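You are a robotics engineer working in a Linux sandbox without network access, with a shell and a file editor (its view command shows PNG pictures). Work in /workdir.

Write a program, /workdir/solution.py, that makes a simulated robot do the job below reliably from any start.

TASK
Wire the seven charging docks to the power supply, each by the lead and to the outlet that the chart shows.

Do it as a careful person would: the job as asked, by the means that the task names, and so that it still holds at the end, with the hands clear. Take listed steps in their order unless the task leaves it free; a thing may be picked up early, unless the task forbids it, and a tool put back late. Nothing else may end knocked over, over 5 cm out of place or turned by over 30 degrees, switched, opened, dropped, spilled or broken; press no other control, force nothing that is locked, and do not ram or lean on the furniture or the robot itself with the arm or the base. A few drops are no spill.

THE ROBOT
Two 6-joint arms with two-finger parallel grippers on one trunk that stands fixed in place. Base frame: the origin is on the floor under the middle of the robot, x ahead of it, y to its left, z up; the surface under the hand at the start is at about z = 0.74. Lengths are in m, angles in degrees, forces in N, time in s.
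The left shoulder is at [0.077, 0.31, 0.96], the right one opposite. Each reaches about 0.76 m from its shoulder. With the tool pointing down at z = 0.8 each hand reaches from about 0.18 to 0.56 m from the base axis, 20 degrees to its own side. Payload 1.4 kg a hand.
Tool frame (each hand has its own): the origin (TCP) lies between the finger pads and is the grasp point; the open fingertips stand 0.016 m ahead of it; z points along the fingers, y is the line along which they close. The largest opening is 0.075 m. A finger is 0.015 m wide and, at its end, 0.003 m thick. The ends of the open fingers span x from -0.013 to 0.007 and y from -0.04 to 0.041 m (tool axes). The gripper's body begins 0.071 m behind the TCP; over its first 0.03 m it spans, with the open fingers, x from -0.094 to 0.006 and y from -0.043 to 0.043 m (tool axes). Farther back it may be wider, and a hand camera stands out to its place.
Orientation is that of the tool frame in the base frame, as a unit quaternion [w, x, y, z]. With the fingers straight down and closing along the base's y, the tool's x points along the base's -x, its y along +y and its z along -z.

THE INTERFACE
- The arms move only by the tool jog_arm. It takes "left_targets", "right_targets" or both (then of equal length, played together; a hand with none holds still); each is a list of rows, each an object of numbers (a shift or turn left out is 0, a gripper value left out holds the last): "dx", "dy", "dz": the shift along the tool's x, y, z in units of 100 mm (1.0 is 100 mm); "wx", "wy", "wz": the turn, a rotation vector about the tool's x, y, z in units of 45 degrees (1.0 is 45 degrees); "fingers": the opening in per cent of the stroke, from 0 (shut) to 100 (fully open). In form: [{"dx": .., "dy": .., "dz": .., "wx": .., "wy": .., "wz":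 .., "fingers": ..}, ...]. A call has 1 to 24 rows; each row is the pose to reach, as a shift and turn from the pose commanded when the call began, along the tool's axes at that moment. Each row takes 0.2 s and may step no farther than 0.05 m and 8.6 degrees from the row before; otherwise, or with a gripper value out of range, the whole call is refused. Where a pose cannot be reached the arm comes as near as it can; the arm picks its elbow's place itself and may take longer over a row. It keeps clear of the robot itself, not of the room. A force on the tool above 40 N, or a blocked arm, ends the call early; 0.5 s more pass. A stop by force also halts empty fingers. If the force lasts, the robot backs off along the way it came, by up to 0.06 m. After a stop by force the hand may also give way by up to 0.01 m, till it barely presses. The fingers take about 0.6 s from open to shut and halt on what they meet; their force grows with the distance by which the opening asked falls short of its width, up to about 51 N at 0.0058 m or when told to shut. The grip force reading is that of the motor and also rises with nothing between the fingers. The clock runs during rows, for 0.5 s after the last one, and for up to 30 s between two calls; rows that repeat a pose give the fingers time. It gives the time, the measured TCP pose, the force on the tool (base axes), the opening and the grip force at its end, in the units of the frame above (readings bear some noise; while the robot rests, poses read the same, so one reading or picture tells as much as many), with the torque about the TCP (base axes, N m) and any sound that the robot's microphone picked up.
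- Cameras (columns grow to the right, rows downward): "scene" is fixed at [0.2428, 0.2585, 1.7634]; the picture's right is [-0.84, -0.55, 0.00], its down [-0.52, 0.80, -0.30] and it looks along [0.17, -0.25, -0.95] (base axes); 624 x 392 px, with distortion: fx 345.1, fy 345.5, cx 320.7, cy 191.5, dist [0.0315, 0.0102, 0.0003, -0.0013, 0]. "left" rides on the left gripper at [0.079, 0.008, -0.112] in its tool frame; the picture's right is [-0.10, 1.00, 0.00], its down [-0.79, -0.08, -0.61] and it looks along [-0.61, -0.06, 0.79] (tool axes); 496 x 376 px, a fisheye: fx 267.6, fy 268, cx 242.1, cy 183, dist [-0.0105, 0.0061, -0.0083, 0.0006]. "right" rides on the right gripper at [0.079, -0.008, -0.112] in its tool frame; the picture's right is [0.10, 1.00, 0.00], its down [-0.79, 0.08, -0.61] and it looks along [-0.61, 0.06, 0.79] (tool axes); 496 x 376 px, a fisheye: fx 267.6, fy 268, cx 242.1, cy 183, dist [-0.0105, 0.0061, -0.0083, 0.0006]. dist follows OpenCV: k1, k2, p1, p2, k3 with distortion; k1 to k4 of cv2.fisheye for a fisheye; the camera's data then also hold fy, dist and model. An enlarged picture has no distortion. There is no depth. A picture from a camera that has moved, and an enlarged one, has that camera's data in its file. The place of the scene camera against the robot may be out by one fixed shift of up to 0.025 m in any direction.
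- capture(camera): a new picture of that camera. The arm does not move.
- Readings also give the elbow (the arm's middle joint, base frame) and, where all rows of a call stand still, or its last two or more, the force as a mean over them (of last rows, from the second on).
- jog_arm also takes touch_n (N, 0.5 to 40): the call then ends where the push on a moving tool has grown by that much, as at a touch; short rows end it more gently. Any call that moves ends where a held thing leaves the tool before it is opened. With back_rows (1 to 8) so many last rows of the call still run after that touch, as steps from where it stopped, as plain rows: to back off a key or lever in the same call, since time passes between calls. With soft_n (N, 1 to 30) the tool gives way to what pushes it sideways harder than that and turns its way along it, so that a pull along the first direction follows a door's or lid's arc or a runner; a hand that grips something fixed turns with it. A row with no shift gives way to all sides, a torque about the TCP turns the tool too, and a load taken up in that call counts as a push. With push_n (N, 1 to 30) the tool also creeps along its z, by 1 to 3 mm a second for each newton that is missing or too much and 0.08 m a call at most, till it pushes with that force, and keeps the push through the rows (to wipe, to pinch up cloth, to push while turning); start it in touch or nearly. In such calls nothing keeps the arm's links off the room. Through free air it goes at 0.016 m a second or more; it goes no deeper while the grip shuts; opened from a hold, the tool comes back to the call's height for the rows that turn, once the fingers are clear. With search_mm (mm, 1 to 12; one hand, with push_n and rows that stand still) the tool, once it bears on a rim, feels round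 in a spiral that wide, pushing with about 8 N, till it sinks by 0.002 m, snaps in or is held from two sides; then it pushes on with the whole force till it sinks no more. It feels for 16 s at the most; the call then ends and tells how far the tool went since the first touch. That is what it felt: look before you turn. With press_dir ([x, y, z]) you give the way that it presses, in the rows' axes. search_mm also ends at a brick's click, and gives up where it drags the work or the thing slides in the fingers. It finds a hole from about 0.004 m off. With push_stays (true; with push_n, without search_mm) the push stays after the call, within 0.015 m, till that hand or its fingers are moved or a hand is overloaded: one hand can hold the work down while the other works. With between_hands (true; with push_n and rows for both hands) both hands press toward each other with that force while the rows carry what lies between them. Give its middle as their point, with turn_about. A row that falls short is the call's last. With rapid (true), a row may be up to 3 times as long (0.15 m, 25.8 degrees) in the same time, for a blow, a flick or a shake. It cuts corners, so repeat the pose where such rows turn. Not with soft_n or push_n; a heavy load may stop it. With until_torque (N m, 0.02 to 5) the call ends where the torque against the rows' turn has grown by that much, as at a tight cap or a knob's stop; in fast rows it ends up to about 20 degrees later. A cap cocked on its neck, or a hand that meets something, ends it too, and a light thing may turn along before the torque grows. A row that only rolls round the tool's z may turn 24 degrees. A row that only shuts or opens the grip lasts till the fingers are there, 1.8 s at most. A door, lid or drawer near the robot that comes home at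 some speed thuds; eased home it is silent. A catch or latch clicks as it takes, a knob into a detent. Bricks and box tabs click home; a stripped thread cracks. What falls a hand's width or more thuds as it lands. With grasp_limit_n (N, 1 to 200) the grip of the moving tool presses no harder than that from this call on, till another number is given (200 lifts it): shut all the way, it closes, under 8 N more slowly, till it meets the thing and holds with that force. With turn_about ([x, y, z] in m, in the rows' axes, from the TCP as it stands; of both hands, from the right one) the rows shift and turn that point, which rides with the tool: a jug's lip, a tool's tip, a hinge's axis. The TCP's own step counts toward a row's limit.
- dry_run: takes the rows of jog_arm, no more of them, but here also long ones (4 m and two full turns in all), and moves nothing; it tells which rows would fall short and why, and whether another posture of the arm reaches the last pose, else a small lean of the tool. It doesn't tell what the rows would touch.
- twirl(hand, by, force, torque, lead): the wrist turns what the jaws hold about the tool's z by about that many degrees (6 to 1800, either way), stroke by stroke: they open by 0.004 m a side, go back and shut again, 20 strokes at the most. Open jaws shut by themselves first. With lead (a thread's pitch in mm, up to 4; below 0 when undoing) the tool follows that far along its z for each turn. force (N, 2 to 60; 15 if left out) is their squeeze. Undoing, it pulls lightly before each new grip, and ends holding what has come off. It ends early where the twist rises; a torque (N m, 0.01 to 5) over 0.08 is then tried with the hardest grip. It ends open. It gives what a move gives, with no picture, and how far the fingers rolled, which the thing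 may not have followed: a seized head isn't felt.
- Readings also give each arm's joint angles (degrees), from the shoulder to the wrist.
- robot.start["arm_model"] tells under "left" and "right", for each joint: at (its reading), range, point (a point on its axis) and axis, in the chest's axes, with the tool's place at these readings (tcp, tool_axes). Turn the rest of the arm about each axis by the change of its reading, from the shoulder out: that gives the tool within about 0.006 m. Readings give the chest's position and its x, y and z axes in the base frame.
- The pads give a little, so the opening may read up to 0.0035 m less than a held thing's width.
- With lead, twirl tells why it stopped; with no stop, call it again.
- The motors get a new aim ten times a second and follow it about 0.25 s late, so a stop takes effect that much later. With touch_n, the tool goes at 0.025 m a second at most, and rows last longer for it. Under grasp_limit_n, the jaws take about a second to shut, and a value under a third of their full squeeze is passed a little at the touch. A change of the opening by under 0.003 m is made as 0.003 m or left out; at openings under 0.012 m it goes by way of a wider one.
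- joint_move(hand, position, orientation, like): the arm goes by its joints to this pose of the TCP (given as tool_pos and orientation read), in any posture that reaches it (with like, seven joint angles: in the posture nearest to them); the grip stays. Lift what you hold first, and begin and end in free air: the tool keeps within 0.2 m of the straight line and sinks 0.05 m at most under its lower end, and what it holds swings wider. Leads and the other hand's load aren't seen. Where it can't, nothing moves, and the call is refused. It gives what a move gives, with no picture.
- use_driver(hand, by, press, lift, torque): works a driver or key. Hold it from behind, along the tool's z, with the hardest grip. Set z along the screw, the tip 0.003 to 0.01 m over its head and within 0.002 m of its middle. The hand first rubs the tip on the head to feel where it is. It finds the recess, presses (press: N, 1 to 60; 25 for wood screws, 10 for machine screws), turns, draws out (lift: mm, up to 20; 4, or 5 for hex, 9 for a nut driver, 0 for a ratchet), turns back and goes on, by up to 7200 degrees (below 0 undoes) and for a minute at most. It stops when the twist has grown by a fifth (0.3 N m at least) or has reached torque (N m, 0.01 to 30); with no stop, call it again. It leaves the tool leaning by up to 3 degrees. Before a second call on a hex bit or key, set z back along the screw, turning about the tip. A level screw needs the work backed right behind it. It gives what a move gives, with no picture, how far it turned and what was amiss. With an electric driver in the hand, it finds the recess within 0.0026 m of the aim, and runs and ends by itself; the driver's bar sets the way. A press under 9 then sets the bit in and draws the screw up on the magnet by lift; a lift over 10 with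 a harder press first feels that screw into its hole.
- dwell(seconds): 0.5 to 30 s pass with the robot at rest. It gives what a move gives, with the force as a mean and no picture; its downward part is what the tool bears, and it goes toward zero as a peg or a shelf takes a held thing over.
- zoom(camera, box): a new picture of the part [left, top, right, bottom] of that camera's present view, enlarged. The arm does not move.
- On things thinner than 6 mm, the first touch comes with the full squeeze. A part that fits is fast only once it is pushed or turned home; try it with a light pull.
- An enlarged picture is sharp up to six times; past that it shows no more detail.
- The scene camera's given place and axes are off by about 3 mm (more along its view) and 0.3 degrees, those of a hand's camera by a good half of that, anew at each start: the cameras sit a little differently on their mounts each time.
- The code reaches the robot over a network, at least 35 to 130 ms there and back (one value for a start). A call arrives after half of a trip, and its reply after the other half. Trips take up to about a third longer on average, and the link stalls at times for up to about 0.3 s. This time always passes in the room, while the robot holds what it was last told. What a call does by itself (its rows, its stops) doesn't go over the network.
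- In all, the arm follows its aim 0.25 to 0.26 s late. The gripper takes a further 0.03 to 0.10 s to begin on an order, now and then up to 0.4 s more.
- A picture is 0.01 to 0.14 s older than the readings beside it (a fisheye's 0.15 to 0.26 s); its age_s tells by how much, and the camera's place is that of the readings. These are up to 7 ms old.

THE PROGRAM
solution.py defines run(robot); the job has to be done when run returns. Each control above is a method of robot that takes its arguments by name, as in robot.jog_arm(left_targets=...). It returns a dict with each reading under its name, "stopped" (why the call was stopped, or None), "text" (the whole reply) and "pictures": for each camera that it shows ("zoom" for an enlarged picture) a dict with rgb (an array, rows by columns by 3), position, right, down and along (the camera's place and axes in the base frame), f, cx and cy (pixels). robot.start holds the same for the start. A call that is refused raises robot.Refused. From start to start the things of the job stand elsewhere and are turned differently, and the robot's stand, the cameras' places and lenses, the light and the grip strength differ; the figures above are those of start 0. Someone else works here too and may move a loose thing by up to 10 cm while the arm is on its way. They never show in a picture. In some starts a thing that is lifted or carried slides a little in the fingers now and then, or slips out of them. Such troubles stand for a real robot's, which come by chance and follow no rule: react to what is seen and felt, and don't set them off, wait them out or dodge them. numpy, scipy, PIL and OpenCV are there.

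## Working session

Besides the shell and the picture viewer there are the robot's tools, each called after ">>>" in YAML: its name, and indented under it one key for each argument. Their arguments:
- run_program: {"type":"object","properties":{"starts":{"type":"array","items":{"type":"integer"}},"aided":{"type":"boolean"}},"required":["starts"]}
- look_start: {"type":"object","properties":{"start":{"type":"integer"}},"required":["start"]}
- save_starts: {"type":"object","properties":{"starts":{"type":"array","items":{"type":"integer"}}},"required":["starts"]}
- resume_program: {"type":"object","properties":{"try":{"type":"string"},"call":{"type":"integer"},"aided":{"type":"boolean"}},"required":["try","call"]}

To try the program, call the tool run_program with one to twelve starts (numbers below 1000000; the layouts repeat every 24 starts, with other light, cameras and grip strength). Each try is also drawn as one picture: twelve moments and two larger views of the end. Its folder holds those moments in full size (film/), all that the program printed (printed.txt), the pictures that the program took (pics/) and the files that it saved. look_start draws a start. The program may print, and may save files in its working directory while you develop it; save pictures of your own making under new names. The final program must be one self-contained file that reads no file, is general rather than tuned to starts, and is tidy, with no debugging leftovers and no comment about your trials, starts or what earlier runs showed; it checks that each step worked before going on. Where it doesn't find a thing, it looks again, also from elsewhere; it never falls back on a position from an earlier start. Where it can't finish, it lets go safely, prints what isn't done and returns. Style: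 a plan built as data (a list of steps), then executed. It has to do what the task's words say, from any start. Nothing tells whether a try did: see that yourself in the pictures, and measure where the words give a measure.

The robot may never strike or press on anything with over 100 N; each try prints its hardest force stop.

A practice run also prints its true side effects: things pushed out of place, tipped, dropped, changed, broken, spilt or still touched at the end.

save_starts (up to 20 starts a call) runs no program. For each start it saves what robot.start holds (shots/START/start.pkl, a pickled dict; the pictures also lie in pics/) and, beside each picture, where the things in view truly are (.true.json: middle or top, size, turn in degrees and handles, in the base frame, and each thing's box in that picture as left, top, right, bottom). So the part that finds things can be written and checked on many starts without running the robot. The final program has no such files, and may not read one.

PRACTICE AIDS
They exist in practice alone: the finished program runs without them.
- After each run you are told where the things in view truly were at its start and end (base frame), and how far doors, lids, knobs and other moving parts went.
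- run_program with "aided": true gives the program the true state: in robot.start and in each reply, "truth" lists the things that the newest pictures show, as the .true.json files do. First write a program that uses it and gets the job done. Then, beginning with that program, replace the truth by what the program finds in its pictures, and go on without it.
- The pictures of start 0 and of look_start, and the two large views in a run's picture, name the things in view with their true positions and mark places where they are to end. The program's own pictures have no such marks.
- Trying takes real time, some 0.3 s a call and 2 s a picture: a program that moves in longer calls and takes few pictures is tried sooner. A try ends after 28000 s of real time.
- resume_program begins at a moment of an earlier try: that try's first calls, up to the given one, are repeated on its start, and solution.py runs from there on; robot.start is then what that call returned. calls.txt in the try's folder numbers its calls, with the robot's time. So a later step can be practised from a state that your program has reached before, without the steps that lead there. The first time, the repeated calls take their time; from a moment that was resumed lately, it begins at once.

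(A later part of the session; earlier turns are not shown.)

```bash
cd /workdir; cat src/b_station.py src/c_plugs.py; cat dev/tail_rec.py dev/off.py dev/vw.py dev/build.sh
```

```text
# ------------------------------------------------------------------------ seeing the station

def find_holes(view):
    """The middles of the dark round spots in a picture, in pixels."""
    grey = cv2.GaussianBlur(view.grey, (0, 0), 0.7)
    radii = view.focal * 3 * MM / np.geomspace(0.45, 0.12, 7)
    layers = []
    for radius in radii:
        soft = cv2.GaussianBlur(grey, (0, 0), radius / np.sqrt(2))
        xx, yy, xy = (cv2.Sobel(soft, cv2.CV_32F, *order) for order in ((2, 0), (0, 2), (1, 1)))
        layers.append(radius ** 2 / 16 * (xx + yy - np.sqrt((xx - yy) ** 2 + 4 * xy ** 2)))
    layers = np.array(layers)
    peaks = (layers == ndimage.maximum_filter(layers, size=(3, 5, 5))) & (layers > 0.04)
    angles = np.linspace(0, 2 * np.pi, 24, endpoint=False)
    fan = np.c_[np.cos(angles), np.sin(angles)][:, None] * np.linspace(0, 1.8, 19)[:, None]
    holes = []
    for layer, row, column in zip(*np.nonzero(peaks)):
        middle, radius = np.array([column, row], float), radii[layer]
        if not view.inside(middle, 1.8 * radius):
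            continue
        for _ in range(4):
            profile = sample(grey, middle + radius * fan)
            floor, rim = profile[:, :3].mean(), profile[:, 10:].max(axis=1)
            dark = np.clip(((floor + np.median(rim)) / 2 - profile) / 0.05 + 0.5, 0, 1)
            reach = np.minimum.accumulate(dark, axis=1).sum(axis=1) / 10
            middle = middle + 2 * radius * (reach[:, None] * fan[:, 10]).mean(axis=0)
        waves = np.abs(np.fft.rfft(reach)) / max(reach.sum(), 1e-6)
        if rim.min() - floor > 0.15 and waves[2] < 0.2 and np.linalg.norm(waves[3:]) < 0.04:
            if all(np.hypot(*(other - middle)) > 3 for other in holes):
                holes.append(middle)
    return np.array(holes).reshape(-1, 2)


def find_socket(view, middle, reach=6 * MM):
    """The pixel of a socket that is expected near a point, even if half hidden; else None."""
    grain = 0.15 * MM
    steps = np.arange(-reach - 4 * MM, reach + 4 * MM, grain)
    face = middle + np.stack(np.broadcast_arrays(0, steps, steps[:, None]), axis=-1)
    patch = cv2.GaussianBlur(sample(view.grey, view.project(face)), (0, 0), 1.5)
    slopes = [cv2.Sobel(patch, cv2.CV_32F, *order) / 8 for order in ((1, 0), (0, 1))]
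    size = np.hypot(*slopes)
    count, votes = len(steps), 0
    for angle in np.arange(0, 360, 7.5) * DEG:
        outward = np.array([np.cos(angle), np.sin(angle)])
        radial = np.maximum(slopes[0] * outward[0] + slopes[1] * outward[1], 0)
        vote = (radial / (size + 1e-6)) ** 6 * size / (size + 0.04)
        shift = np.c_[np.eye(2), -outward * 3 * MM / grain]
        votes = votes + cv2.warpAffine(vote.astype(np.float32), shift, (count, count)) / 48
    votes[np.hypot(steps, steps[:, None]) > reach] = 0
    row, column = np.unravel_index(votes.argmax(), votes.shape)
    view.vote = votes.max()
    if votes.max() < 0.3:
        return None
    top = np.maximum(votes[row - 4:row + 5, column - 4:column + 5] - 0.8 * votes.max(), 0)
    return view.project(np.tensordot(top / top.sum(), face[row - 4:row + 5, column - 4:column + 5]))


def fit_camera(view, points, pixels, prior, slack, noise=0.3):
    """Moves the view's camera till points fall on their pixels, within slack of the prior.

    Returns each point's remaining error in pixels and the information matrix of the fit.
    """
    stiffness = np.diag(1 / np.square(slack))
    for lap in range(8):
        local, axes = view.local(points), view.camera[:3, :3]
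        error = pixels - view.project(points)
        slope = np.zeros((len(points), 2, 3))
        slope[:, 0, 0] = slope[:, 1, 1] = 1
        slope[:, :, 2] = -local[:, :2] / local[:, 2:]
        slope = slope @ axes.T * (view.focal / local[:, 2, None, None])
        lever = (points - view.camera[:3, 3])[:, None]
        slope = np.concatenate([-slope, np.cross(slope, lever)], axis=2)
        size = np.linalg.norm(error, axis=1)
        weight = 1 / noise ** 2 / (1 + (size / max(2 * noise, 1.5 * np.median(size))) ** 4)
        seen = np.einsum("n,nij,nik->jk", weight, slope, slope)
        pull = np.einsum("n,nij,ni->j", weight, slope, error)
        pull += stiffness @ difference(prior, view.camera)
        view.camera = nudged(view.camera, np.linalg.solve(seen + stiffness, pull))
    return np.linalg.norm(pixels - view.project(points), axis=1), seen


def pair_up(view, holes, tolerance):
    """The sockets that a hole lies near in the picture, and those holes."""
    if len(holes) == 0:
        return np.zeros(0, int), holes
    gaps = np.linalg.norm(view.project(HOLES)[:, None] - holes, axis=2)
    near = gaps.min(axis=1) < tolerance
    return np.flatnonzero(near), holes[gaps.argmin(axis=1)[near]]


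def recognise_station(view):
    """Places a view by the pattern of the sockets, knowing only roughly how it is turned."""
    holes, prior = find_holes(view), view.camera
    slack = np.r_[[1.0] * 3, [5 * DEG] * 3]
    rays = view.rays(holes)
    flat = rays / rays[:, :1]
    options = []
    for a, b in np.ndindex(len(holes), len(holes)):
        step = flat[a] - flat[b]
        if step[1] < 0.1 or step[1] > 0.32 or abs(step[2]) > 0.3 * step[1]:
            continue
        for k in range(6):
            view.camera = pose(prior[:3, :3], HOLES[k] - flat[a] * 40 * MM / step[1])
            which, pixels = [k, k + 1], holes[[a, b]]
            for tolerance in (0.04, 0.02, 0.01, 0.003):
                fit_camera(view, HOLES[which], pixels, prior, slack)
                which, pixels = pair_up(view, holes, tolerance * view.focal)
                if len(which) < 3:
                    break
            else:
                if np.sum(which >= 7) >= 1 and np.sum(which < 7) >= 3:
                    options.append((len(which), view.camera, which, pixels))
    view.camera = prior
    if not options:
        return None
    count, camera, which, pixels = max(options, key=lambda option: option[0])
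    rivals = [n for n, other, _, _ in options if abs(other[1, 3] - camera[1, 3]) > 20 * MM]
    if count < max([6] + [n + 1 for n in rivals]):
        return None
    view.camera, view.placed = camera, True
    return fit_camera(view, HOLES[which], pixels, prior, slack)


# -------------------------------------------------------------------------- seeing the plugs

# A plug's frame lies in the middle of its body, with x toward the barrel.
RADIUS, HALF = 7.5 * MM, 14.55 * MM
TIP = np.array([24 * MM, 0, 0])
HUES = {"red": 0, "orange": 23, "yellow": 50, "green": 138, "blue": 220, "purple": 275}
COLOURS = tuple(colour for _, colour, _ in CHART)


def plug_pose(x, y, z, heading, pitch=0.0):
    return pose(turn([0, 0, heading]) @ turn([0, -pitch, 0]), [x, y, z])


def heading_of(T):
    return np.arctan2(T[1, 0], T[0, 0])


def pitch_of(T):
    return np.arcsin(np.clip(T[2, 0], -1, 1))


def table_brightness(view, light, plain):
    """How bright the bare table would be at each pixel."""
    step = 6
    rows, columns = np.mgrid[:light.shape[0]:step, :light.shape[1]:step]
    pixels = np.stack([columns, rows], axis=-1)
    spots = view.on_plane(pixels, 2, TABLE)
    bare = plain[::step, ::step] & (view.rays(pixels)[..., 2] < -0.1) & ~on_station(spots)
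    values = light[::step, ::step]
    if bare.sum() < 50:
        return np.full_like(light, np.median(light))
    ground = np.full_like(values, np.percentile(values[bare], 65))
    for blur, low, high in ((14, 0.55, 1.35), (8, 0.75, 1.2), (6, 0.85, 1.12)):
        weight = (bare & (values > low * ground) & (values < high * ground)).astype(np.float32)
        total, count = (cv2.GaussianBlur(image, (0, 0), blur) for image in (values * weight, weight))
        ground = (total + 0.02 * ground) / (count + 0.02)
    return cv2.resize(ground, light.shape[::-1])


def colour_layers(view):
    """For each lead, an image that falls off at the lead's edge, and a mask of its colour."""
    if not hasattr(view, "layers"):
        rgb = cv2.GaussianBlur(view.rgb, (0, 0), 0.8)
        top = rgb.max(axis=2)
        plain = (top - rgb.min(axis=2) < 0.3 * top) & (top > 60)
        cast = np.median(rgb[plain], axis=0) if plain.sum() > 500 else np.ones(3)
        rgb = (rgb * cast.mean() / cast).astype(np.float32)
        hue, saturation, value = cv2.split(cv2.cvtColor(rgb, cv2.COLOR_RGB2HSV))
        off = np.abs((hue - np.array(list(HUES.values()))[:, None, None] + 180) % 360 - 180)
        chroma = saturation * value
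        vivid = (saturation > 0.3) & (chroma > 15)
        view.layers = {}
        for k, colour in enumerate(HUES):
            own = (off.argmin(axis=0) == k) & (off[k] < 35)
            softened = cv2.GaussianBlur(own.astype(np.float32), (0, 0), 0.7)
            view.layers[colour] = (chroma * np.minimum(1, 2 * softened), own & vivid)
        light = rgb.min(axis=2)
        ground = table_brightness(view, light, saturation < 0.2)
        view.layers["white"] = (light, (light > 1.14 * ground + 2) & (saturation < 0.2))
    return view.layers


def outline(view, plug):
    """Points on the outline of a plug's body, in the plug's frame, with their picture normals."""
    eye = apply(np.linalg.inv(plug), view.camera[:3, 3])
    facing = np.arctan2(eye[2], eye[1])
    spread = np.arccos(min(1.0, RADIUS / np.hypot(eye[1], eye[2])))
    points, tangents = [], []
    for angle in (facing - spread, facing + spread):
        for x in np.linspace(-HALF + 2 * MM, HALF - 2 * MM, 14):
            points.append([x, RADIUS * np.cos(angle), RADIUS * np.sin(angle)])
            tangents.append([1, 0, 0])
    for end in (-1, 1):
        far_rim = end * eye[0] > HALF
        middle, span = (facing + np.pi, np.pi - spread) if far_rim else (facing, spread)
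        rim = RADIUS - 0.15 * MM
        for angle in middle + span * np.linspace(-0.85, 0.85, 16):
            points.append([end * (HALF - 0.5 * MM), rim * np.cos(angle), rim * np.sin(angle)])
            tangents.append([0, -np.sin(angle), np.cos(angle)])
    points, tangents = np.array(points), np.array(tangents)
    pixels = view.project(apply(plug, points))
    along = unit(view.project(apply(plug, points + 0.1 * MM * tangents)) - pixels)
    normals = np.c_[along[:, 1], -along[:, 0]]
    outward = np.sum(normals * (pixels - view.project(plug[:3, 3])), axis=1)
    normals *= np.sign(outward)[:, None]

    # Where the strain relief leaves the body there is no edge to see.
    root, tail = view.project(apply(plug, [[-HALF, 0, 0], [-HALF - 25 * MM, 0, 0]]))
    share = np.clip((pixels - root) @ (tail - root) / np.sum((tail - root) ** 2), 0, 1)
    gap = np.linalg.norm(pixels - root - share[:, None] * (tail - root), axis=1)
    free = gap > 4.2 * MM * view.focal / view.local(plug[:3, 3])[2]
    return points[free], normals[free]


def fit_plug(view, colour, prior, slack, reach=4 * MM):
    """Fits a plug's outline to the picture's edges, within slack (plug axes) of the prior.

    Returns the pose and the share of the outline that lies on an edge.
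    """
    layer, plug, slack = colour_layers(view)[colour][0], prior, np.asarray(slack)
    step, agreement = np.zeros(6), 0.0

    def moved(step):
        return prior @ pose(turn(step[3:]), step[:3])

    for window in reach * np.array([1, 0.7, 0.45, 0.3, 0.2]) + 0.4 * MM:
        points, normals = outline(view, plug)
        pixels, scale = view.project(apply(plug, points)), view.focal / view.local(plug[:3, 3])[2]
        if not (scale > 0 and view.inside(pixels, 2).mean() > 0.7):
            return prior, 0.0
        offsets = np.arange(-np.ceil(window * scale) - 2, np.ceil(window * scale) + 2.1, 0.5)
        profile = sample(layer, pixels[:, None] + normals[:, None] * offsets[:, None])
        fall = -ndimage.gaussian_filter1d(profile, max(1.5, 0.25 * MM * scale), axis=1, order=1)
        favoured = fall * np.exp(-0.5 * (offsets / (window * scale)) ** 2)
        each, at = np.arange(len(points)), 1 + favoured[:, 1:-1].argmax(axis=1)
        strength = fall[each, at]
        edge = offsets[at] + 0.5 * peak_offset(fall[each, at - 1], strength, fall[each, at + 1])
        trust = np.clip(strength / max(0.5 * np.percentile(strength, 75), 1.0), 0, 1)
        trust *= view.inside(pixels, 2)
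        found = pixels + normals * edge[:, None]

        def misses(step):
            return np.sum((view.project(apply(moved(step), points)) - found) * normals, axis=1)

        noise = max(0.5, 0.15 * window * scale)
        for _ in range(4):
            miss = misses(step)
            slope = np.array([misses(step + 1e-5 * e) - miss for e in np.eye(6)]).T / 1e-5
            weight = trust ** 2 / noise ** 2 / (1 + (miss / noise) ** 2) / 4
            normal = slope.T @ (slope * weight[:, None]) + np.diag(slack ** -2.0)
            step = step - np.linalg.solve(normal, slope.T @ (weight * miss) + step / slack ** 2)
        plug = moved(step)
        agreement = np.mean((np.abs(misses(step)) < max(1.0, 0.4 * MM * scale)) & (trust > 0.4))
    return plug, agreement


def likeness(view, mask, plugs):
    """How well each of several plug poses explains a colour mask: about 1 at best."""
    plugs = np.asarray(plugs)
    axis, middle = plugs[:, None, :3, 0], plugs[:, None, :3, 3]
    sight = unit(middle - view.camera[:3, 3])
    across = unit(np.cross(axis, sight))
    overhang = RADIUS * np.abs(np.sum(axis * sight, -1)) / np.linalg.norm(np.cross(axis, sight), axis=-1)

    def share(xs, ys, beyond=0):
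        x, y = (grid.ravel() * MM for grid in np.meshgrid(xs, ys))
        x = x + beyond * overhang
        return sample(mask, view.project(middle + axis * x[..., None] + across * y[:, None])).mean(axis=1)

    body = share([-12, -6, 0, 6, 12], [-5, 0, 5])
    flanks = share([-10, -3, 3, 10], [-10, 10])
    nose = share([17, 21], [-3, 0, 3], 1)
    tail = share([-17, -20, -23], [0], -1)
    shoulders = share([-18, -22], [-6.5, 6.5], -1)
    return 0.8 * body + 0.2 * tail - 0.6 * flanks - 0.4 * nose - 0.3 * shoulders


def find_plugs(view, colour, area):
    """The plugs of one colour that lie in an area (x0, x1, y0, y1): (pose, agreement) each."""
    level = TABLE + RADIUS
    xs, ys = np.arange(area[0], area[1], MM), np.arange(area[2], area[3], MM)
    ground = np.stack(np.broadcast_arrays(xs[:, None], ys, level), axis=-1)
    pixels = view.project(ground)
    mask = colour_layers(view)[colour][1].astype(np.float32)
    flat = (sample(mask, pixels) > 0.5) & view.inside(pixels)
    depth = cv2.GaussianBlur(ndimage.distance_transform_edt(flat).astype(np.float32), (0, 0), 1.5)
    peaks = (depth == ndimage.maximum_filter(depth, size=11)) & (depth > 3.3) & (depth < 14)
    slack = np.r_[10 * MM, 10 * MM, 2.5 * MM, 1e-6, 6 * DEG, 20 * DEG]
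    plugs = []
    for x, y, _ in ground[peaks][np.argsort(-depth[peaks])][:8]:
        if any(np.hypot(*(plug[:2, 3] - (x, y))) < 12 * MM for plug, _ in plugs):
            continue
        trials = np.array([shifted(plug, plug[:3, 0] * along + plug[:3, 1] * aside)
                           for plug in (plug_pose(x, y, level, h * DEG) for h in range(0, 360, 10))
                           for along in np.arange(-12, 13, 3) * MM for aside in (-2 * MM, 0, 2 * MM)])
        scores = likeness(view, mask, trials)
        if scores.max() > 0.5:
            plug, agreement = fit_plug(view, colour, trials[scores.argmax()], slack, 3 * MM)
            if agreement > 0.5 and all(np.linalg.norm(plug[:3, 3] - p[:3, 3]) > 11 * MM for p, _ in plugs):
                plugs.append((plug, agreement))
    return plugs




# ---- development recorder
import pickle as _pickle, time as _time, traceback as _tb
np.set_printoptions(suppress=True, precision=2, linewidth=170)
_LOG = {"calls": [], "views": []}
class _Rec:
    def __init__(s, robot):
        s.r = robot; s.start = robot.start; s.Refused = robot.Refused
    def __getattr__(s, n):
        def f(**k):
            t = _time.time()
            r = getattr(s.r, n)(**k)
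            _LOG["calls"].append((n, k, {a: b for a, b in r.items() if a != "pictures"}, _time.time() - t))
            return r
        return f
_look = Arm.look
def _rec_look(self, *a, **k):
    v = _look(self, *a, **k)
    import sys
    d = dict(hand=self.name, camera0=v.camera.copy(), tool=self.tool, focal=v.focal, centre=v.centre, n=len(_LOG["calls"]), width=self.width,
             tag="/".join(sys._getframe(i).f_code.co_name for i in (3, 2, 1)), view=v)
    for old in _LOG["views"][-8:-7]:
        if "view" in old: old["camera"] = old.pop("view").camera
    _LOG["views"].append(d)
    return v
Arm.look = _rec_look
def say(*a):
    print(f"[c{len(_LOG['calls'])} v{len(_LOG['views']) - 1}]", *a)
_run = run
def run(robot):
    t = _time.time()
    try:
        _run(_Rec(robot))
    finally:
        for d in _LOG["views"]:
            if "view" in d: d["camera"] = d.pop("view").camera
        _pickle.dump(_LOG, open("log.pkl", "wb"))
        print("real time", round(_time.time() - t), "in calls", round(sum(c[3] for c in _LOG["calls"])))
def show(p):
    return "(%.1f %.1f %.1f h%.1f p%.1f)" % (*(p[:3, 3] * 1000), heading_of(p) / DEG, pitch_of(p) / DEG)
"""offline helpers: load the src modules and recorded views"""
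import glob,pickle,sys,os
import numpy as np,cv2
np.set_printoptions(suppress=True,precision=2,linewidth=190)
for f in sorted(glob.glob('/workdir/src/[a-z]_*.py')): exec(compile(open(f).read(),f,'exec'))
sys.path.insert(0,'/workdir/dev')
from mont import mont
SC=np.r_[[1000]*3,[57.3]*3]
class Run:
    def __init__(s,name):
        s.dir=glob.glob(f'/workdir/runs/{name}*')[0]
        s.log=pickle.load(open(s.dir+'/log.pkl','rb'))
        s.files=sorted(glob.glob(s.dir+'/pics/*zoom.png'),key=lambda f:int(os.path.basename(f).split('_')[0]))
        s.views=s.log['views']; s.calls=s.log['calls']
        z=np.cumsum([c[0]=='zoom' for c in s.calls]); s.files=[s.files[z[d['n']-1]-1] for d in s.views]
    def view(s,k,placed=False):
        d=s.views[k]
        v=View(dict(rgb=cv2.imread(s.files[k])[:,:,::-1],f=d['focal'],cx=d['centre'][0],cy=d['centre'][1]),d['camera' if placed else 'camera0'].copy())
        v.tool=d['tool']; return v
def draw(v,plugs=(),pts=(),up=1):
    im=np.ascontiguousarray(v.rgb[:,:,::-1]).astype(np.uint8)
    for p in plugs:
        o,_=outline(v,p)
        for x,y in v.project(apply(p,o)): cv2.circle(im,(int(x*16),int(y*16)),12,(255,0,255),-1,cv2.LINE_AA,4)
        x,y=v.project(apply(p,TIP)); cv2.circle(im,(int(x*16),int(y*16)),30,(0,255,255),1,cv2.LINE_AA,4)
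    for x,y in pts: cv2.circle(im,(int(x*16),int(y*16)),20,(0,0,255),-1,cv2.LINE_AA,4)
    return im
exec(open('/workdir/dev/off.py').read())
ims=[]
for a in sys.argv[2:]:
    if 'start' in a: r=Run(a); continue
    im=cv2.imread(r.files[int(a)])[::-1,::-1].copy()
    cv2.putText(im,r.dir.split('/')[-1]+' v'+a+' '+r.views[int(a)]['tag'].split('/')[-1],(5,15),0,0.5,(0,255,255),1); ims.append(im)
mont(ims,'/workdir/v/a.png',int(sys.argv[1]),rot=False)
#!/bin/bash
cd /workdir
cat src/[a-z]_*.py dev/tail_rec.py > solution.py
echo "MODE='${1:-A}'" >> solution.py
python3 -m py_compile solution.py
```

```bash
cd /workdir; cat runs/012_start0/printed.txt | cut -c1-190 | head -230
```

```text
[c0 v-1] ===== get_bearings ('left',) 0
[c62 v8] survey left 60 red ['(16.6 218.6 -18.8 h22.1 p-6.0)']
[c62 v8] survey left 60 green ['(-65.1 -17.4 -18.9 h4.0 p-4.6)', '(-69.9 28.9 -19.1 h5.2 p-4.8)']
[c62 v8] survey left 60 blue ['(-123.2 208.4 -19.4 h6.9 p-5.1)', '(-120.0 162.1 -19.3 h5.4 p-4.0)']
[c62 v8] survey left 60 white ['(-85.7 -73.1 -18.7 h-7.1 p-3.4)']
[c62 v8] survey left 60 purple []
[c62 v8] survey left 60 orange []
[c62 v8] survey left 60 yellow ['(-40.6 114.4 -19.0 h1.9 p-4.8)', '(-39.8 67.6 -19.0 h0.9 p-5.1)']
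[c64 v9] survey left 280 red ['(16.2 215.0 -18.9 h16.5 p-5.7)', '(-0.4 258.7 -18.9 h17.7 p-6.0)']
[c64 v9] survey left 280 green []
[c64 v9] survey left 280 blue ['(-119.9 158.7 -19.6 h0.7 p-5.3)', '(-123.0 204.8 -19.7 h0.8 p-5.7)']
[c64 v9] survey left 280 white []
[c64 v9] survey left 280 purple []
[c64 v9] survey left 280 orange []
[c64 v9] survey left 280 yellow ['(-41.1 111.3 -19.0 h-3.0 p-4.9)']
[c65 v9] ===== get_bearings ('right',) 0
[c147 v18] survey right -60 red []
[c147 v18] survey right -60 green ['(-68.4 29.5 -19.4 h9.3 p-7.9)', '(-63.8 -16.8 -19.5 h7.6 p-8.1)']
[c147 v18] survey right -60 blue []
[c147 v18] survey right -60 white ['(-84.3 -72.5 -19.3 h-5.3 p-7.5)', '(-89.6 -118.7 -19.0 h-6.4 p-5.9)']
[c147 v18] survey right -60 purple []
[c147 v18] survey right -60 orange ['(-58.1 -216.9 -19.1 h-16.8 p-5.5)', '(-46.6 -171.6 -19.2 h-15.6 p-6.3)']
[c147 v18] survey right -60 yellow ['(-38.3 67.9 -19.1 h5.4 p-6.1)', '(-39.2 114.2 -18.8 h6.7 p-6.5)']
[c156 v19] survey right -280 red []
[c156 v19] survey right -280 green []
[c156 v19] survey right -280 blue []
[c156 v19] survey right -280 white ['(-87.9 -109.8 -18.2 h-6.1 p-1.0)']
[c156 v19] survey right -280 purple ['(-28.8 -277.7 -19.2 h-21.7 p-6.9)', '(-48.5 -319.8 -19.2 h-22.2 p-6.2)']
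[c156 v19] survey right -280 orange ['(-46.9 -167.3 -19.3 h-8.1 p-7.3)', '(-58.3 -212.4 -19.4 h-8.8 p-7.6)']
[c156 v19] survey right -280 yellow []
[c157 v19] ===== connect ('red', 'outlet 1') 0
[c167 v20] survey left 237 red ['(13.6 215.6 -19.0 h17.2 p-6.7)', '(-3.1 258.8 -18.9 h18.9 p-6.5)']
[c176 v21] choice left (-0.4 261.1 -17.6 h21.3 p0.2) tilt 30 reverse False direct True flanks 0.0 back 0.0 along 0.009000000000000001
[c185 v22] hover (-1.0 259.0 -16.9 h20.9 p0.3) 1.0
[c187 v22] down [ 4.19 -1.03  2.01]
[c188 v22] grip 0.0137
[c197 v23] held (5.6 -0.0 -10.9 h-0.4 p0.8) 0.72 expected (4.8 0.0 -12.1 h0.0 p0.0)
[c200 v25] held (4.7 -0.1 -10.6 h-0.4 p0.3) 0.7 expected (5.6 -0.0 -10.9 h-0.4 p0.8)
[c200 v25] socket 0.8 [0.   1.52 0.45] tip [-14.31  -1.61  -0.19]
[c203 v25] near [-4.85 -0.06  0.42]
[c204 v25] poke [ 3.2   0.02 -0.14]
[c205 v25]   push (3, 4) [5.57 0.86 1.35]  
[c206 v25]   push (7, 10, 12, 12) [6.54 0.08 0.67]  stopped in row 4 (left hand): the arm was blocked; the commanded pose is now the measured one
[c209 v26] held (4.4 -0.1 -10.4 h-0.3 p0.0) 0.69 expected (4.7 -0.1 -10.6 h-0.4 p0.3)
[c209 v26] socket 0.49 [0.   1.32 0.91] tip [-10.53   2.64   0.95]
[c214 v26] near [-3.64  0.17  0.47]
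[c215 v26] poke [3.76 2.32 0.12]
[c216 v26]   push (3, 4) [5.02 3.12 1.31]  
[c217 v26]   push (7, 10, 12, 12) [9.59 4.02 2.41]  
[c218 v26]   push (15, 18, 20, 20) [13.69  0.89  1.42] snap stopped in row 4 (left hand): the arm was blocked (hand on something outside); the commanded pose is now the measured one
[c228 v27] shortfall outlet 1 (2.4 -0.6 0.8 h0.1 p1.1) 0.98
[c230 v27] ===== connect ('green', 'outlet 2') 0
[c232 v28] survey left 6 green ['(-71.5 28.8 -19.2 h6.1 p-5.3)', '(-66.6 -17.5 -19.2 h5.1 p-5.3)']
[c234 v29] choice left (-69.3 29.8 -18.6 h6.2 p-0.2) tilt 30 reverse False direct True flanks 0.0 back 0.0 along 0.009000000000000001
[c238 v30] hover (-70.2 28.8 -17.1 h6.2 p0.7) 1.0
[c243 v30] down [ 2.24 -1.66  1.65]
[c244 v30] grip 0.0134
[c248 v31] held (7.4 -0.2 -11.0 h-0.6 p1.8) 0.74 expected (6.3 0.0 -11.6 h0.0 p0.0)
[c265 v33] held (6.8 -0.2 -10.7 h-0.5 p1.5) 0.74 expected (7.4 -0.2 -11.0 h-0.6 p1.8)
[c265 v33] socket 0.55 [0.   0.93 0.96] tip [-10.19   0.77  -0.31]
[c270 v33] near [-1.66  0.96  0.05]
[c271 v33] poke [4.26 2.42 0.69]
[c272 v33]   push (3, 4) [5.35 3.85 2.19]  
[c273 v33]   push (7, 10, 12, 12) [8.41 6.57 3.59]  
[c274 v33]   push (15, 18, 20, 20) [15.57  0.92  0.78] snap stopped in row 4 (left hand): the arm was blocked; the commanded pose is now the measured one
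[c284 v34] shortfall outlet 2 (3.1 -1.5 0.8 h0.2 p0.4) 1.0
[c286 v34] ===== connect ('white', 'outlet 4') 0
[c296 v35] survey right -91 white ['(-89.7 -116.9 -19.2 h-5.4 p-6.9)', '(-85.4 -70.8 -19.2 h-4.1 p-6.1)']
[c305 v36] choice right (-85.5 -72.0 -17.0 h-5.8 p-2.6) tilt 30 reverse False direct True flanks 0.0 back 0.0 along 0.009000000000000001
[c314 v37] hover (-87.7 -71.0 -15.9 h-5.6 p-1.1) 1.0
[c317 v37] down [5.72 4.15 3.32]
[c318 v37] grip 0.0134
[c327 v38] held (4.9 0.5 -13.6 h-0.0 p2.4) 0.59 expected (3.0 0.0 -14.0 h0.0 p0.0)
[c344 v40] held (4.8 0.6 -13.8 h0.1 p2.4) 0.67 expected (4.9 0.5 -13.6 h-0.0 p2.4)
[c344 v40] socket 0.39 [ 0.   -1.06  1.23] tip [-8.25  3.59  2.48]
[c353 v40] near [-22.43 -11.35   9.37]
[c354 v40] poke [2.33 1.49 3.39]
[c355 v40]   push (3, 4) [ 4.14 -8.54 -9.68]  
[c356 v40]   push (7, 10, 12, 12) [  3.04  -8.68 -11.26]  stopped in row 4 (right hand): the arm was blocked; the commanded pose is now the measured one
[c359 v41] held (4.7 0.6 -13.8 h0.2 p2.5) 0.65 expected (4.8 0.6 -13.8 h0.1 p2.4)
[c359 v41] socket 0.78 [ 0.   -1.2   0.99] tip [-13.44  -2.23  -1.74]
[c367 v41] near [-5.9   0.49  0.49]
[c368 v41] poke [ 1.63 -2.48 -0.39]
[c369 v41]   push (3, 4) [ 4.52 -0.91  1.02]  
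[c370 v41]   push (7, 10, 12, 12) [10.63 -2.88  2.12]  
[c371 v41]   push (15, 18, 20, 20) [17.55 -4.91  3.82] snap 
[c382 v42] shortfall outlet 4 (1.4 1.9 1.1 h-0.4 p1.2) 0.98
[c384 v42] ===== connect ('blue', 'outlet 3') 0
[c389 v43] survey left 182 blue ['(-121.3 157.0 -19.8 h3.3 p-6.4)']
[c393 v44] choice left (-120.6 156.9 -19.5 h3.8 p-1.3) tilt 30 reverse False direct True flanks 0.7 back 0.02 along 0.013000000000000001
[c397 v45] hover (-120.7 157.1 -18.1 h4.0 p-0.0) 1.0
[c403 v45] down [ 6.57 -3.34  0.39]
[c404 v45] grip 0.0137
[c413 v46] held (8.3 -0.2 -13.6 h0.4 p1.2) 0.63 expected (6.3 0.0 -14.2 h0.0 p0.0)
[c418 v48] held (7.7 -0.3 -13.2 h0.2 p1.2) 0.69 expected (8.3 -0.2 -13.6 h0.4 p1.2)
[c418 v48] socket 0.52 [0.   0.74 1.04] tip [-9.42  2.52  0.03]
[c427 v48] near [2.28 2.83 0.37]
[c428 v48] poke [ 3.88  5.41 -0.06]
[c429 v48]   push (3, 4) [5.18 6.75 1.46]  
[c430 v48]   push (7, 10, 12, 12) [8.39 9.92 2.89]  
[c431 v48]   push (15, 18, 20, 20) [11.69 12.88  4.28]  
[c432 v48]   push (12, 18, 23, 25, 25) [6.87 6.36 2.73]  stopped in row 8 (left hand): the arm was blocked; the commanded pose is now the measured one
[c433 v48]   push (12, 18, 24, 30, 30) [6.94 6.95 2.69]  stopped in row 10 (left hand): the arm was blocked; the commanded pose is now the measured one
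[c437 v49] shortfall outlet 3 (1.2 0.3 0.1 h0.0 p0.0) 0.0
[c437 v49] TROUBLE the blue plug did not stay in outlet 3
[c442 v49] ===== connect ('blue', 'outlet 3') 1
[c451 v50] survey left 40 blue ['(-36.5 48.5 -18.8 h-6.9 p-4.1)', '(-86.7 175.9 -19.0 h18.0 p-3.6)']
[c460 v51] choice left (-87.2 176.6 -19.8 h16.7 p0.1) tilt 30 reverse False direct True flanks 0.0 back 0.0 along 0.009000000000000001
[c464 v52] hover (-87.2 175.2 -18.3 h16.7 p0.6) 1.0
[c470 v52] down [-0.35  3.05  1.44]
[c471 v52] grip 0.0137
[c480 v53] held (8.9 -0.3 -11.4 h-0.3 p1.5) 0.67 expected (7.7 0.0 -11.6 h0.0 p0.0)
[c485 v55] held (9.1 -0.4 -11.4 h-0.2 p1.9) 0.7 expected (8.9 -0.3 -11.4 h-0.3 p1.5)
[c485 v55] socket 0.74 [0.   1.04 0.61] tip [-11.97   5.04  -2.51]
[c494 v55] near [ 4.83  4.52 -0.1 ]
[c495 v55] poke [ 3.11  3.66 -2.82]
[c496 v55]   push (3, 4) [6.04 7.98 3.21]  
[c497 v55]   push (7, 10, 12, 12) [ 9.22 11.17  4.84]  
[c498 v55]   push (15, 18, 20, 20) [12.21 13.89  6.2 ]  
[c499 v55]   push (12, 18, 23, 25, 25) [7.29 7.55 4.21]  stopped in row 8 (left hand): the arm was blocked; the commanded pose is now the measured one
[c500 v55]   push (12, 18, 24, 30, 30) [7.3  8.15 4.23]  stopped in row 10 (left hand): the arm was blocked; the commanded pose is now the measured one
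[c508 v56] shortfall outlet 3 (-1.5 -0.8 -0.0 h-0.3 p0.1) 0.11
[c508 v56] TROUBLE the blue plug did not stay in outlet 3
[c513 v56] ===== connect ('blue', 'outlet 3') 2
[c517 v57] survey left -6 blue ['(-26.5 48.9 -17.4 h47.6 p0.2)']
[c526 v58] choice left (-26.4 59.4 -18.7 h0.3 p-0.9) tilt 30 reverse False direct True flanks 1.0 back 0.0 along 0.009000000000000001
[c530 v59] hover (-28.2 55.9 -17.5 h-0.3 p0.2) 1.0
[c536 v59] down [12.84 -0.12  8.91]
[c537 v59] grip 0.0115
[c537 v59] TROUBLE the fingers did not close on the blue plug alone
not done: connect blue outlet 3
[c543 v59] ===== connect ('purple', 'outlet 5') 0
[c553 v60] survey right -299 purple ['(-28.2 -275.4 -19.2 h-19.6 p-7.4)', '(-47.6 -317.8 -19.2 h-22.3 p-6.1)']
[c562 v61] choice right (-28.8 -276.9 -19.2 h-24.5 p-1.0) tilt 30 reverse False direct True flanks 0.0 back 0.0 along 0.009000000000000001
[c571 v62] hover (-29.3 -277.2 -17.7 h-24.8 p0.0) 1.0
[c576 v62] down [ 4.93 -0.34  3.75]
[c577 v62] grip 0.0137
[c586 v63] held (5.5 0.7 -13.1 h0.4 p0.9) 0.69 expected (3.0 0.0 -14.1 h0.0 p0.0)
[c603 v65] held (5.4 0.8 -12.9 h0.3 p1.3) 0.74 expected (5.5 0.7 -13.1 h0.4 p0.9)
[c603 v65] socket 0.49 [ 0.   -1.08  0.87] tip [-8.06 -1.12  0.18]
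[c608 v65] near [-3.64 -1.25  0.71]
[c609 v65] poke [ 3.35 -2.83 -3.55]
[c610 v65]   push (3, 4) [ 4.72 -3.32 -2.06]  
[c611 v65]   push (7, 10, 12, 12) [ 3.59 -2.71 -2.71]  stopped in row 4 (right hand): the arm was blocked; the commanded pose is now the measured one
[c621 v66] held (5.3 0.8 -12.8 h0.2 p1.2) 0.74 expected (5.4 0.8 -12.9 h0.3 p1.3)
[c621 v66] socket 0.8 [ 0.  -0.9  0.6] tip [-14.58   0.09  -3.24]
[c627 v66] near [1.31 0.3  0.44]
[c628 v66] poke [ 2.23 -2.98 -2.05]
[c629 v66]   push (3, 4) [ 4.9  -1.21  0.93]  
[c630 v66]   push (7, 10, 12, 12) [10.91 -2.79  2.18]  
[c631 v66]   push (15, 18, 20, 20) [13.14 -0.72  1.36] snap stopped in row 4 (right hand): the arm was blocked (hand on something outside); the commanded pose is now the measured one
[c642 v67] shortfall outlet 5 (2.1 1.6 0.9 h-0.0 p0.9) 1.0
[c644 v67] ===== connect ('orange', 'outlet 6') 0
[c653 v68] survey right -190 orange ['(-47.3 -169.6 -19.4 h-11.2 p-6.8)', '(-58.5 -214.8 -19.5 h-12.7 p-7.8)']
[c662 v69] choice right (-58.7 -215.1 -19.2 h-14.3 p-1.0) tilt 30 reverse False direct True flanks 0.0 back 0.0 along 0.009000000000000001
[c671 v70] hover (-59.3 -213.0 -17.8 h-14.0 p0.4) 1.0
[c673 v70] down [ 2.12 -1.98  3.26]
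[c674 v70] grip 0.0137
[c683 v71] held (7.1 0.8 -13.0 h0.3 p1.3) 0.76 expected (3.5 0.0 -13.8 h0.0 p0.0)
[c700 v73] held (6.6 0.9 -12.7 h0.3 p1.5) 0.78 expected (7.1 0.8 -13.0 h0.3 p1.3)
[c700 v73] socket 0.73 [ 0.   -0.82  0.44] tip [-12.1   -1.6   -0.03]
[c705 v73] near [-3.27  0.4   0.19]
[c706 v73] poke [ 4.17 -1.8   0.29]
[c707 v73]   push (3, 4) [ 5.51 -2.21  1.23]  
[c708 v73]   push (7, 10, 12, 12) [11.04 -2.62  1.94]  
[c709 v73]   push (15, 18, 20, 20) [14.1  -0.18  0.89] snap stopped in row 4 (right hand): the arm was blocked (hand on something outside); the commanded pose is now the measured one
[c720 v74] shortfall outlet 6 (2.5 1.9 1.0 h-0.1 p0.5) 1.0
[c722 v74] ===== connect ('yellow', 'outlet 7') 0
[c731 v75] survey right 91 yellow ['(-39.9 77.7 -18.6 h2.3 p-5.2)', '(-39.5 112.5 -17.7 h1.7 p1.6)']
[c735 v76] choice right (-39.0 76.1 -17.8 h5.7 p0.7) tilt 30 reverse False direct True flanks 0.63 back 0.06 along 0.011
[c744 v77] hover (-40.1 78.2 -17.4 h5.9 p1.4) 0.91
[c750 v77] down [ 3.71 -0.99 12.61]
[c751 v77] grip 0.0
[c751 v77] TROUBLE the fingers did not close on the yellow plug alone
[c756 v77] ===== connect ('yellow', 'outlet 7') 1
[c765 v78] survey right 95 yellow ['(-38.3 69.8 -17.7 h2.4 p-3.6)', '(-37.4 112.4 -17.8 h1.4 p2.0)']
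[c767 v79] choice right (-31.2 74.6 -12.1 h1.4 p3.2) tilt 30 reverse False direct True flanks 0.53 back 0.0 along 0.011
[c776 v80] hover (-34.5 69.9 -14.7 h2.3 p4.0) 0.39
[c776 v80] TROUBLE the yellow plug is no longer where it was
[c781 v80] ===== connect ('yellow', 'outlet 7') 2
[c785 v81] survey right 91 yellow ['(-39.7 69.0 -18.7 h1.2 p-4.4)', '(-40.7 111.9 -17.6 h1.8 p2.0)']
[c794 v82] choice right (-38.1 68.9 -17.3 h1.4 p0.2) tilt 30 reverse False direct True flanks 0.54 back 0.0 along 0.013000000000000001
[c803 v83] hover (-40.3 69.6 -17.0 h1.6 p1.3) 1.0
[c809 v83] down [ 6.27  2.15 10.91]
[c810 v83] grip 0.0
[c810 v83] TROUBLE the fingers did not close on the yellow plug alone
not done: connect yellow outlet 7
[c816 v83] ===== connect ('yellow', 'mister dock') 0
[c820 v84] survey right 90 yellow ['(-41.4 77.0 -18.3 h3.8 p-5.8)', '(-40.7 112.1 -17.6 h1.5 p2.1)']
[c829 v85] choice right (-39.0 74.7 -17.4 h4.3 p0.0) tilt 30 reverse False direct True flanks 0.71 back 0.02 along 0.013000000000000001
[c838 v86] hover (-42.0 76.6 -16.8 h4.7 p0.4) 1.0
[c844 v86] down [6.33 1.33 7.95]
[c845 v86] grip 0.0
[c845 v86] TROUBLE the fingers did not close on the yellow plug alone
[c850 v86] ===== connect ('yellow', 'mister dock') 1
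[c854 v87] survey right 95 yellow ['(-40.8 66.8 -18.6 h0.7 p-5.2)', '(-41.0 112.0 -17.6 h0.3 p2.5)']
[c860 v88] choice right (-39.7 66.3 -17.4 h0.5 p-0.1) tilt 30 reverse False direct True flanks 0.43 back 0.0 along 0.013000000000000001
[c869 v89] hover (-41.4 67.0 -17.2 h0.4 p1.1) 0.98
[c874 v89] down [-1.38  1.77  6.3 ]
[c875 v89] grip 0.0134
[c884 v90] held (14.4 1.1 -19.1 h1.1 p0.8) 0.7 expected (13.8 0.0 -19.4 h0.0 p0.0)
[c901 v92] held (14.4 0.9 -19.0 h1.1 p0.7) 0.7 expected (14.4 1.1 -19.1 h1.1 p0.8)
[c901 v92] socket 0.79 [-0.   -0.34  0.6 ] tip [-15.25   2.82  -4.62]
[c907 v92] near [-0.8   0.76  0.17]
[c908 v92] poke [ 3.54 -0.08 -1.06]
[c909 v92]   push (3, 4) [ 6.01 -0.69  0.8 ]  
[c910 v92]   push (7, 10, 12, 12) [10.92 -2.24  2.22]  
[c911 v92]   push (15, 18, 20, 20) [15.83 -0.34  1.09] snap stopped in row 4 (right hand): the arm was blocked; the commanded pose is now the measured one
[c922 v93] shortfall mister dock (4.4 2.8 0.8 h-0.7 p-0.1) 1.0
[c924 v93] ===== connect ('orange', 'pager dock') 0
[c933 v94] survey right -116 orange ['(-43.7 -163.2 -19.3 h-34.4 p-6.3)']
[c942 v95] choice right (-43.7 -165.6 -19.5 h-37.1 p-1.0) tilt 30 reverse False direct True flanks 0.0 back 0.0 along 0.009000000000000001
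[c951 v96] hover (-44.2 -164.0 -18.1 h-37.1 p0.6) 1.0
[c956 v96] down [4.51 0.45 3.52]
[c957 v96] grip 0.0134
[c966 v97] held (9.3 0.7 -12.8 h0.3 p2.8) 0.7 expected (5.4 0.0 -13.4 h0.0 p0.0)
[c983 v99] held (9.5 0.7 -12.9 h0.2 p3.1) 0.74 expected (9.3 0.7 -12.8 h0.3 p2.8)
[c983 v99] socket 0.48 [ 0.    0.52 -0.47] tip [-11.77  -1.3    1.91]
[c987 v99] near [-8.22 -0.34 -0.03]
[c988 v99] poke [ 1.46 -0.21 -3.18]
[c989 v99]   push (3, 4) [6.1  0.31 0.7 ]  
[c990 v99]   push (7, 10, 12, 12) [6.93 0.8  0.24]  stopped in row 4 (right hand): the arm was blocked; the commanded pose is now the measured one
[c1000 v100] held (9.6 0.7 -13.0 h0.3 p3.0) 0.74 expected (9.5 0.7 -12.9 h0.2 p3.1)
[c1000 v100] socket 0.76 [ 0.    2.83 -0.72] tip [-12.27  -0.03   0.22]
[c1004 v100] near [-5.78 -0.19 -0.4 ]
[c1005 v100] poke [ 3.7  -0.83 -0.8 ]
[c1006 v100]   push (3, 4) [ 5.2  -1.22  0.59]  
[c1007 v100]   push (7, 10, 12, 12) [ 9.79 -1.82  2.14]  
[c1008 v100]   push (15, 18, 20, 20) [14.7  -1.9   0.89] snap stopped in row 4 (right hand): the arm was blocked; the commanded pose is now the measured one
[c1019 v101] shortfall pager dock (3.5 1.0 0.4 h-0.2 p0.0) 1.0
```

View /workdir/start0/pics/000_scene.png

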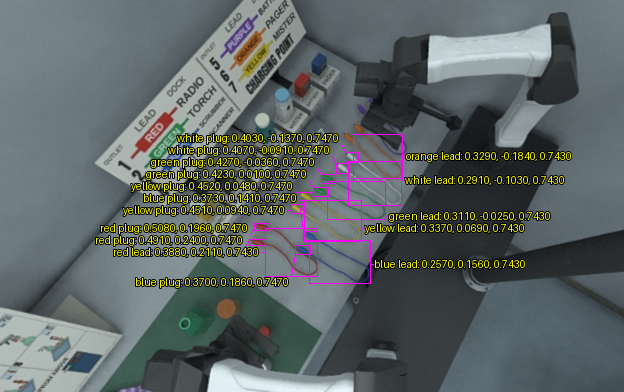

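```bash
cd /workdir; cat runs/012_start0/printed.txt | cut -c1-150 | sed -n '231,420p' | grep -v "survey\|hover"
```

```text
[c1021 v101] ===== connect ('purple', 'battery dock') 0
[c1039 v103] choice right (-74.8 -254.4 -19.8 h-55.0 p-1.5) tilt 30 reverse False direct True flanks 0.0 back 0.0 along 0.009000000000000001
[c1054 v104] down [9.26 1.43 3.81]
[c1055 v104] grip 0.0137
[c1064 v105] held (5.7 0.6 -13.2 h0.4 p0.5) 0.7 expected (4.9 0.0 -13.9 h0.0 p0.0)
[c1081 v107] held (5.2 0.6 -12.9 h0.2 p0.4) 0.69 expected (5.7 0.6 -13.2 h0.4 p0.5)
[c1081 v107] socket 0.42 [ 0.   -0.14  0.28] tip [-12.66   0.19   2.62]
[c1085 v107] near [-8.8  -0.37  0.1 ]
[c1086 v107] poke [ 3.14  0.21 -0.82]
[c1087 v107]   push (3, 4) [ 6.99 -0.33  0.53]  
[c1088 v107]   push (7, 10, 12, 12) [ 8.05 -0.03 -0.19]  stopped in row 4 (right hand): the arm was blocked; the commanded pose is now the measured on
[c1098 v108] held (4.9 0.6 -12.8 h0.2 p0.2) 0.7 expected (5.2 0.6 -12.9 h0.2 p0.4)
[c1098 v108] socket 0.59 [-0.    0.19  0.06] tip [-13.95  -1.43   1.19]
[c1100 v108] near [-8.29  0.2  -0.11]
[c1101 v108] poke [ 2.62 -0.83 -0.35]
[c1102 v108]   push (3, 4) [ 4.03 -0.81  0.76]  
[c1103 v108]   push (7, 10, 12, 12) [ 9.05 -2.06  2.19]  
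[c1104 v108]   push (15, 18, 20, 20) [14.05 -0.6   1.12] snap stopped in row 4 (right hand): the arm was blocked; the commanded pose is now the measur
[c1115 v109] shortfall battery dock (3.4 2.7 0.5 h-0.3 p0.9) 1.0
[c1117 v109] ===== connect ('blue', 'scrubber dock') 0
[c1196 v118] choice right (-27.2 51.8 -16.5 h-2.7 p-1.3) tilt 30 reverse False direct True flanks 0.95 back 0.0 along 0.013000000000000001
[c1209 v119] down [7.05 3.97 3.45]
[c1210 v119] grip 0.0137
[c1219 v120] held (9.1 0.7 -16.4 h1.2 p-0.2) 0.69 expected (5.6 0.0 -17.3 h0.0 p0.0)
[c1236 v122] held (9.6 0.6 -16.3 h1.0 p-0.0) 0.67 expected (9.1 0.7 -16.4 h1.2 p-0.2)
[c1236 v122] socket 0.77 [-0.   -0.24  1.29] tip [-11.56  -2.41  -0.55]
[c1241 v122] near [-3.71  0.56  0.4 ]
[c1242 v122] poke [5.08 0.14 0.4 ]
[c1243 v122]   push (3, 4) [ 5.48 -0.81  0.41]  
[c1244 v122]   push (7, 10, 12, 12) [11.98 -2.88  1.77]  
[c1245 v122]   push (15, 18, 20, 20) [20.   -5.04  2.91] snap 
[c1256 v123] shortfall scrubber dock (4.6 3.4 1.3 h0.4 p0.8) 1.0
[c1258 v123] ===== connect ('white', 'scanner dock') 0
[c1272 v125] choice left (-70.7 -128.7 -13.9 h-33.4 p-0.1) tilt 30 reverse False direct True flanks 0.0 back 0.17 along 0.009000000000000001
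[c1282 v126] down [-12.57  24.7    6.32]
[c1283 v126] grip 0.0
[c1283 v126] TROUBLE the fingers did not close on the white plug alone
[c1288 v126] ===== connect ('white', 'scanner dock') 1
[c1308 v128] choice left (-77.7 -122.8 -15.6 h-34.5 p0.3) tilt 30 reverse False direct True flanks 0.0 back 0.18 along 0.009000000000000001
[c1323 v129] down [-6.79 22.48  7.56]
[c1324 v129] grip 0.0
[c1324 v129] TROUBLE the fingers did not close on the white plug alone
[c1329 v129] ===== connect ('white', 'scanner dock') 2
[c1346 v131] choice left (-76.8 -123.1 -15.5 h-34.0 p0.1) tilt 30 reverse False direct True flanks 0.0 back 0.2 along 0.009000000000000001
[c1361 v132] down [-2.58 22.61  8.41]
[c1362 v132] grip 0.0
[c1362 v132] TROUBLE the fingers did not close on the white plug alone
not done: connect white scanner dock
[c1368 v132] ===== connect ('green', 'torch dock') 0
[c1381 v134] choice left (-54.2 -25.1 -18.3 h-24.7 p0.6) tilt 30 reverse False direct True flanks 0.0 back 0.0 along 0.009000000000000001
[c1396 v135] down [-5.55 21.34 12.5 ]
[c1397 v135] grip 0.0022
[c1397 v135] TROUBLE the fingers did not close on the green plug alone
[c1402 v135] ===== connect ('green', 'torch dock') 1
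[c1415 v137] choice left (-54.8 -26.0 -18.4 h-22.7 p0.3) tilt 30 reverse False direct True flanks 0.0 back 0.0 along 0.009000000000000001
[c1423 v138] down [-8.06 23.41 10.93]
[c1424 v138] grip 0.002
[c1424 v138] TROUBLE the fingers did not close on the green plug alone
[c1429 v138] ===== connect ('green', 'torch dock') 2
[c1439 v140] choice left (-54.4 -26.6 -18.1 h-22.9 p0.7) tilt 30 reverse False direct True flanks 0.0 back 0.0 along 0.009000000000000001
[c1451 v141] down [-8.39 24.59 10.07]
[c1452 v141] grip 0.002
[c1452 v141] TROUBLE the fingers did not close on the green plug alone
not done: connect green torch dock
[c1458 v141] ===== connect ('red', 'radio dock') 0
[c1469 v143] choice left (-11.6 182.6 -19.8 h54.6 p-1.0) tilt 30 reverse False direct True flanks 0.81 back 0.03 along 0.007
[c1484 v144] down [-12.05  21.21  24.02]
[c1485 v144] grip 0.0
[c1485 v144] TROUBLE the fingers did not close on the red plug alone
[c1490 v144] ===== connect ('red', 'radio dock') 1
[c1503 v146] choice left (-11.7 182.9 -19.5 h54.7 p-0.8) tilt 30 reverse False direct True flanks 0.81 back 0.03 along 0.007
[c1518 v147] down [-10.91  20.66  22.09]
[c1519 v147] grip 0.0
[c1519 v147] TROUBLE the fingers did not close on the red plug alone
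[c1524 v147] ===== connect ('red', 'radio dock') 2
[c1542 v149] choice left (-11.8 182.9 -19.6 h54.5 p-1.0) tilt 30 reverse False direct True flanks 0.81 back 0.03 along 0.007
[c1557 v150] down [-9.7  21.16 24.14]
[c1558 v150] grip 0.0
[c1558 v150] TROUBLE the fingers did not close on the red plug alone
not done: connect red radio dock
[c1564 v150] ===== finish () 0
real time 2332 in calls 2291
```

```bash
cd /workdir; ls runs/012_start0 runs/012_start0/film; ls runs/012_start0/pics | grep scene; sed -n 420,452p runs/012_start0/calls.txt | cut -c1-260
```

```text
runs/012_start0:
calls.txt
film
film.png
log.pkl
pics
printed.txt
solution.py

runs/012_start0/film:
00_0s.png
01_62s.png
02_138s.png
03_212s.png
04_370s.png
05_546s.png
06_716s.png
07_918s.png
08_1220s.png
09_1374s.png
10_1550s.png
11_1587s.png
000_scene.json
000_scene.png
076_scene.json
076_scene.png
1076_scene.json
1076_scene.png
1173_scene.json
1173_scene.png
1316_scene.json
1316_scene.png
1427_scene.json
1427_scene.png
1518_scene.json
1518_scene.png
1625_scene.json
1625_scene.png
1627_scene.json
1627_scene.png
180_scene.json
180_scene.png
260_scene.json
260_scene.png
320_scene.json
320_scene.png
423_scene.json
423_scene.png
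589_scene.json
589_scene.png
693_scene.json
693_scene.png
772_scene.json
772_scene.png
868_scene.json
868_scene.png
978_scene.json
978_scene.png
420 407.9 s jog_arm
421 408.9 s jog_arm
422 409.9 s jog_arm
423 411.6 s jog_arm
424 412.6 s jog_arm
425 413.6 s jog_arm
426 414.7 s jog_arm
427 415.7 s jog_arm
428 417.4 s jog_arm
429 418.4 s jog_arm
430 419.8 s jog_arm
431 421.3 s jog_arm
432 424.0 s jog_arm
433 426.8 s jog_arm
434 427.8 s jog_arm
435 429.0 s jog_arm
436 431.3 s jog_arm
437 431.4 s zoom
438 432.5 s jog_arm
439 433.6 s jog_arm
440 434.6 s jog_arm
441 436.9 s jog_arm
442 438.3 s jog_arm
443 440.3 s jog_arm
444 440.5 s zoom
445 441.6 s dwell
446 441.7 s zoom
447 442.9 s dwell
448 443.0 s zoom
449 444.1 s dwell
450 444.2 s zoom
451 445.4 s dwell
452 448.0 s jog_arm
```

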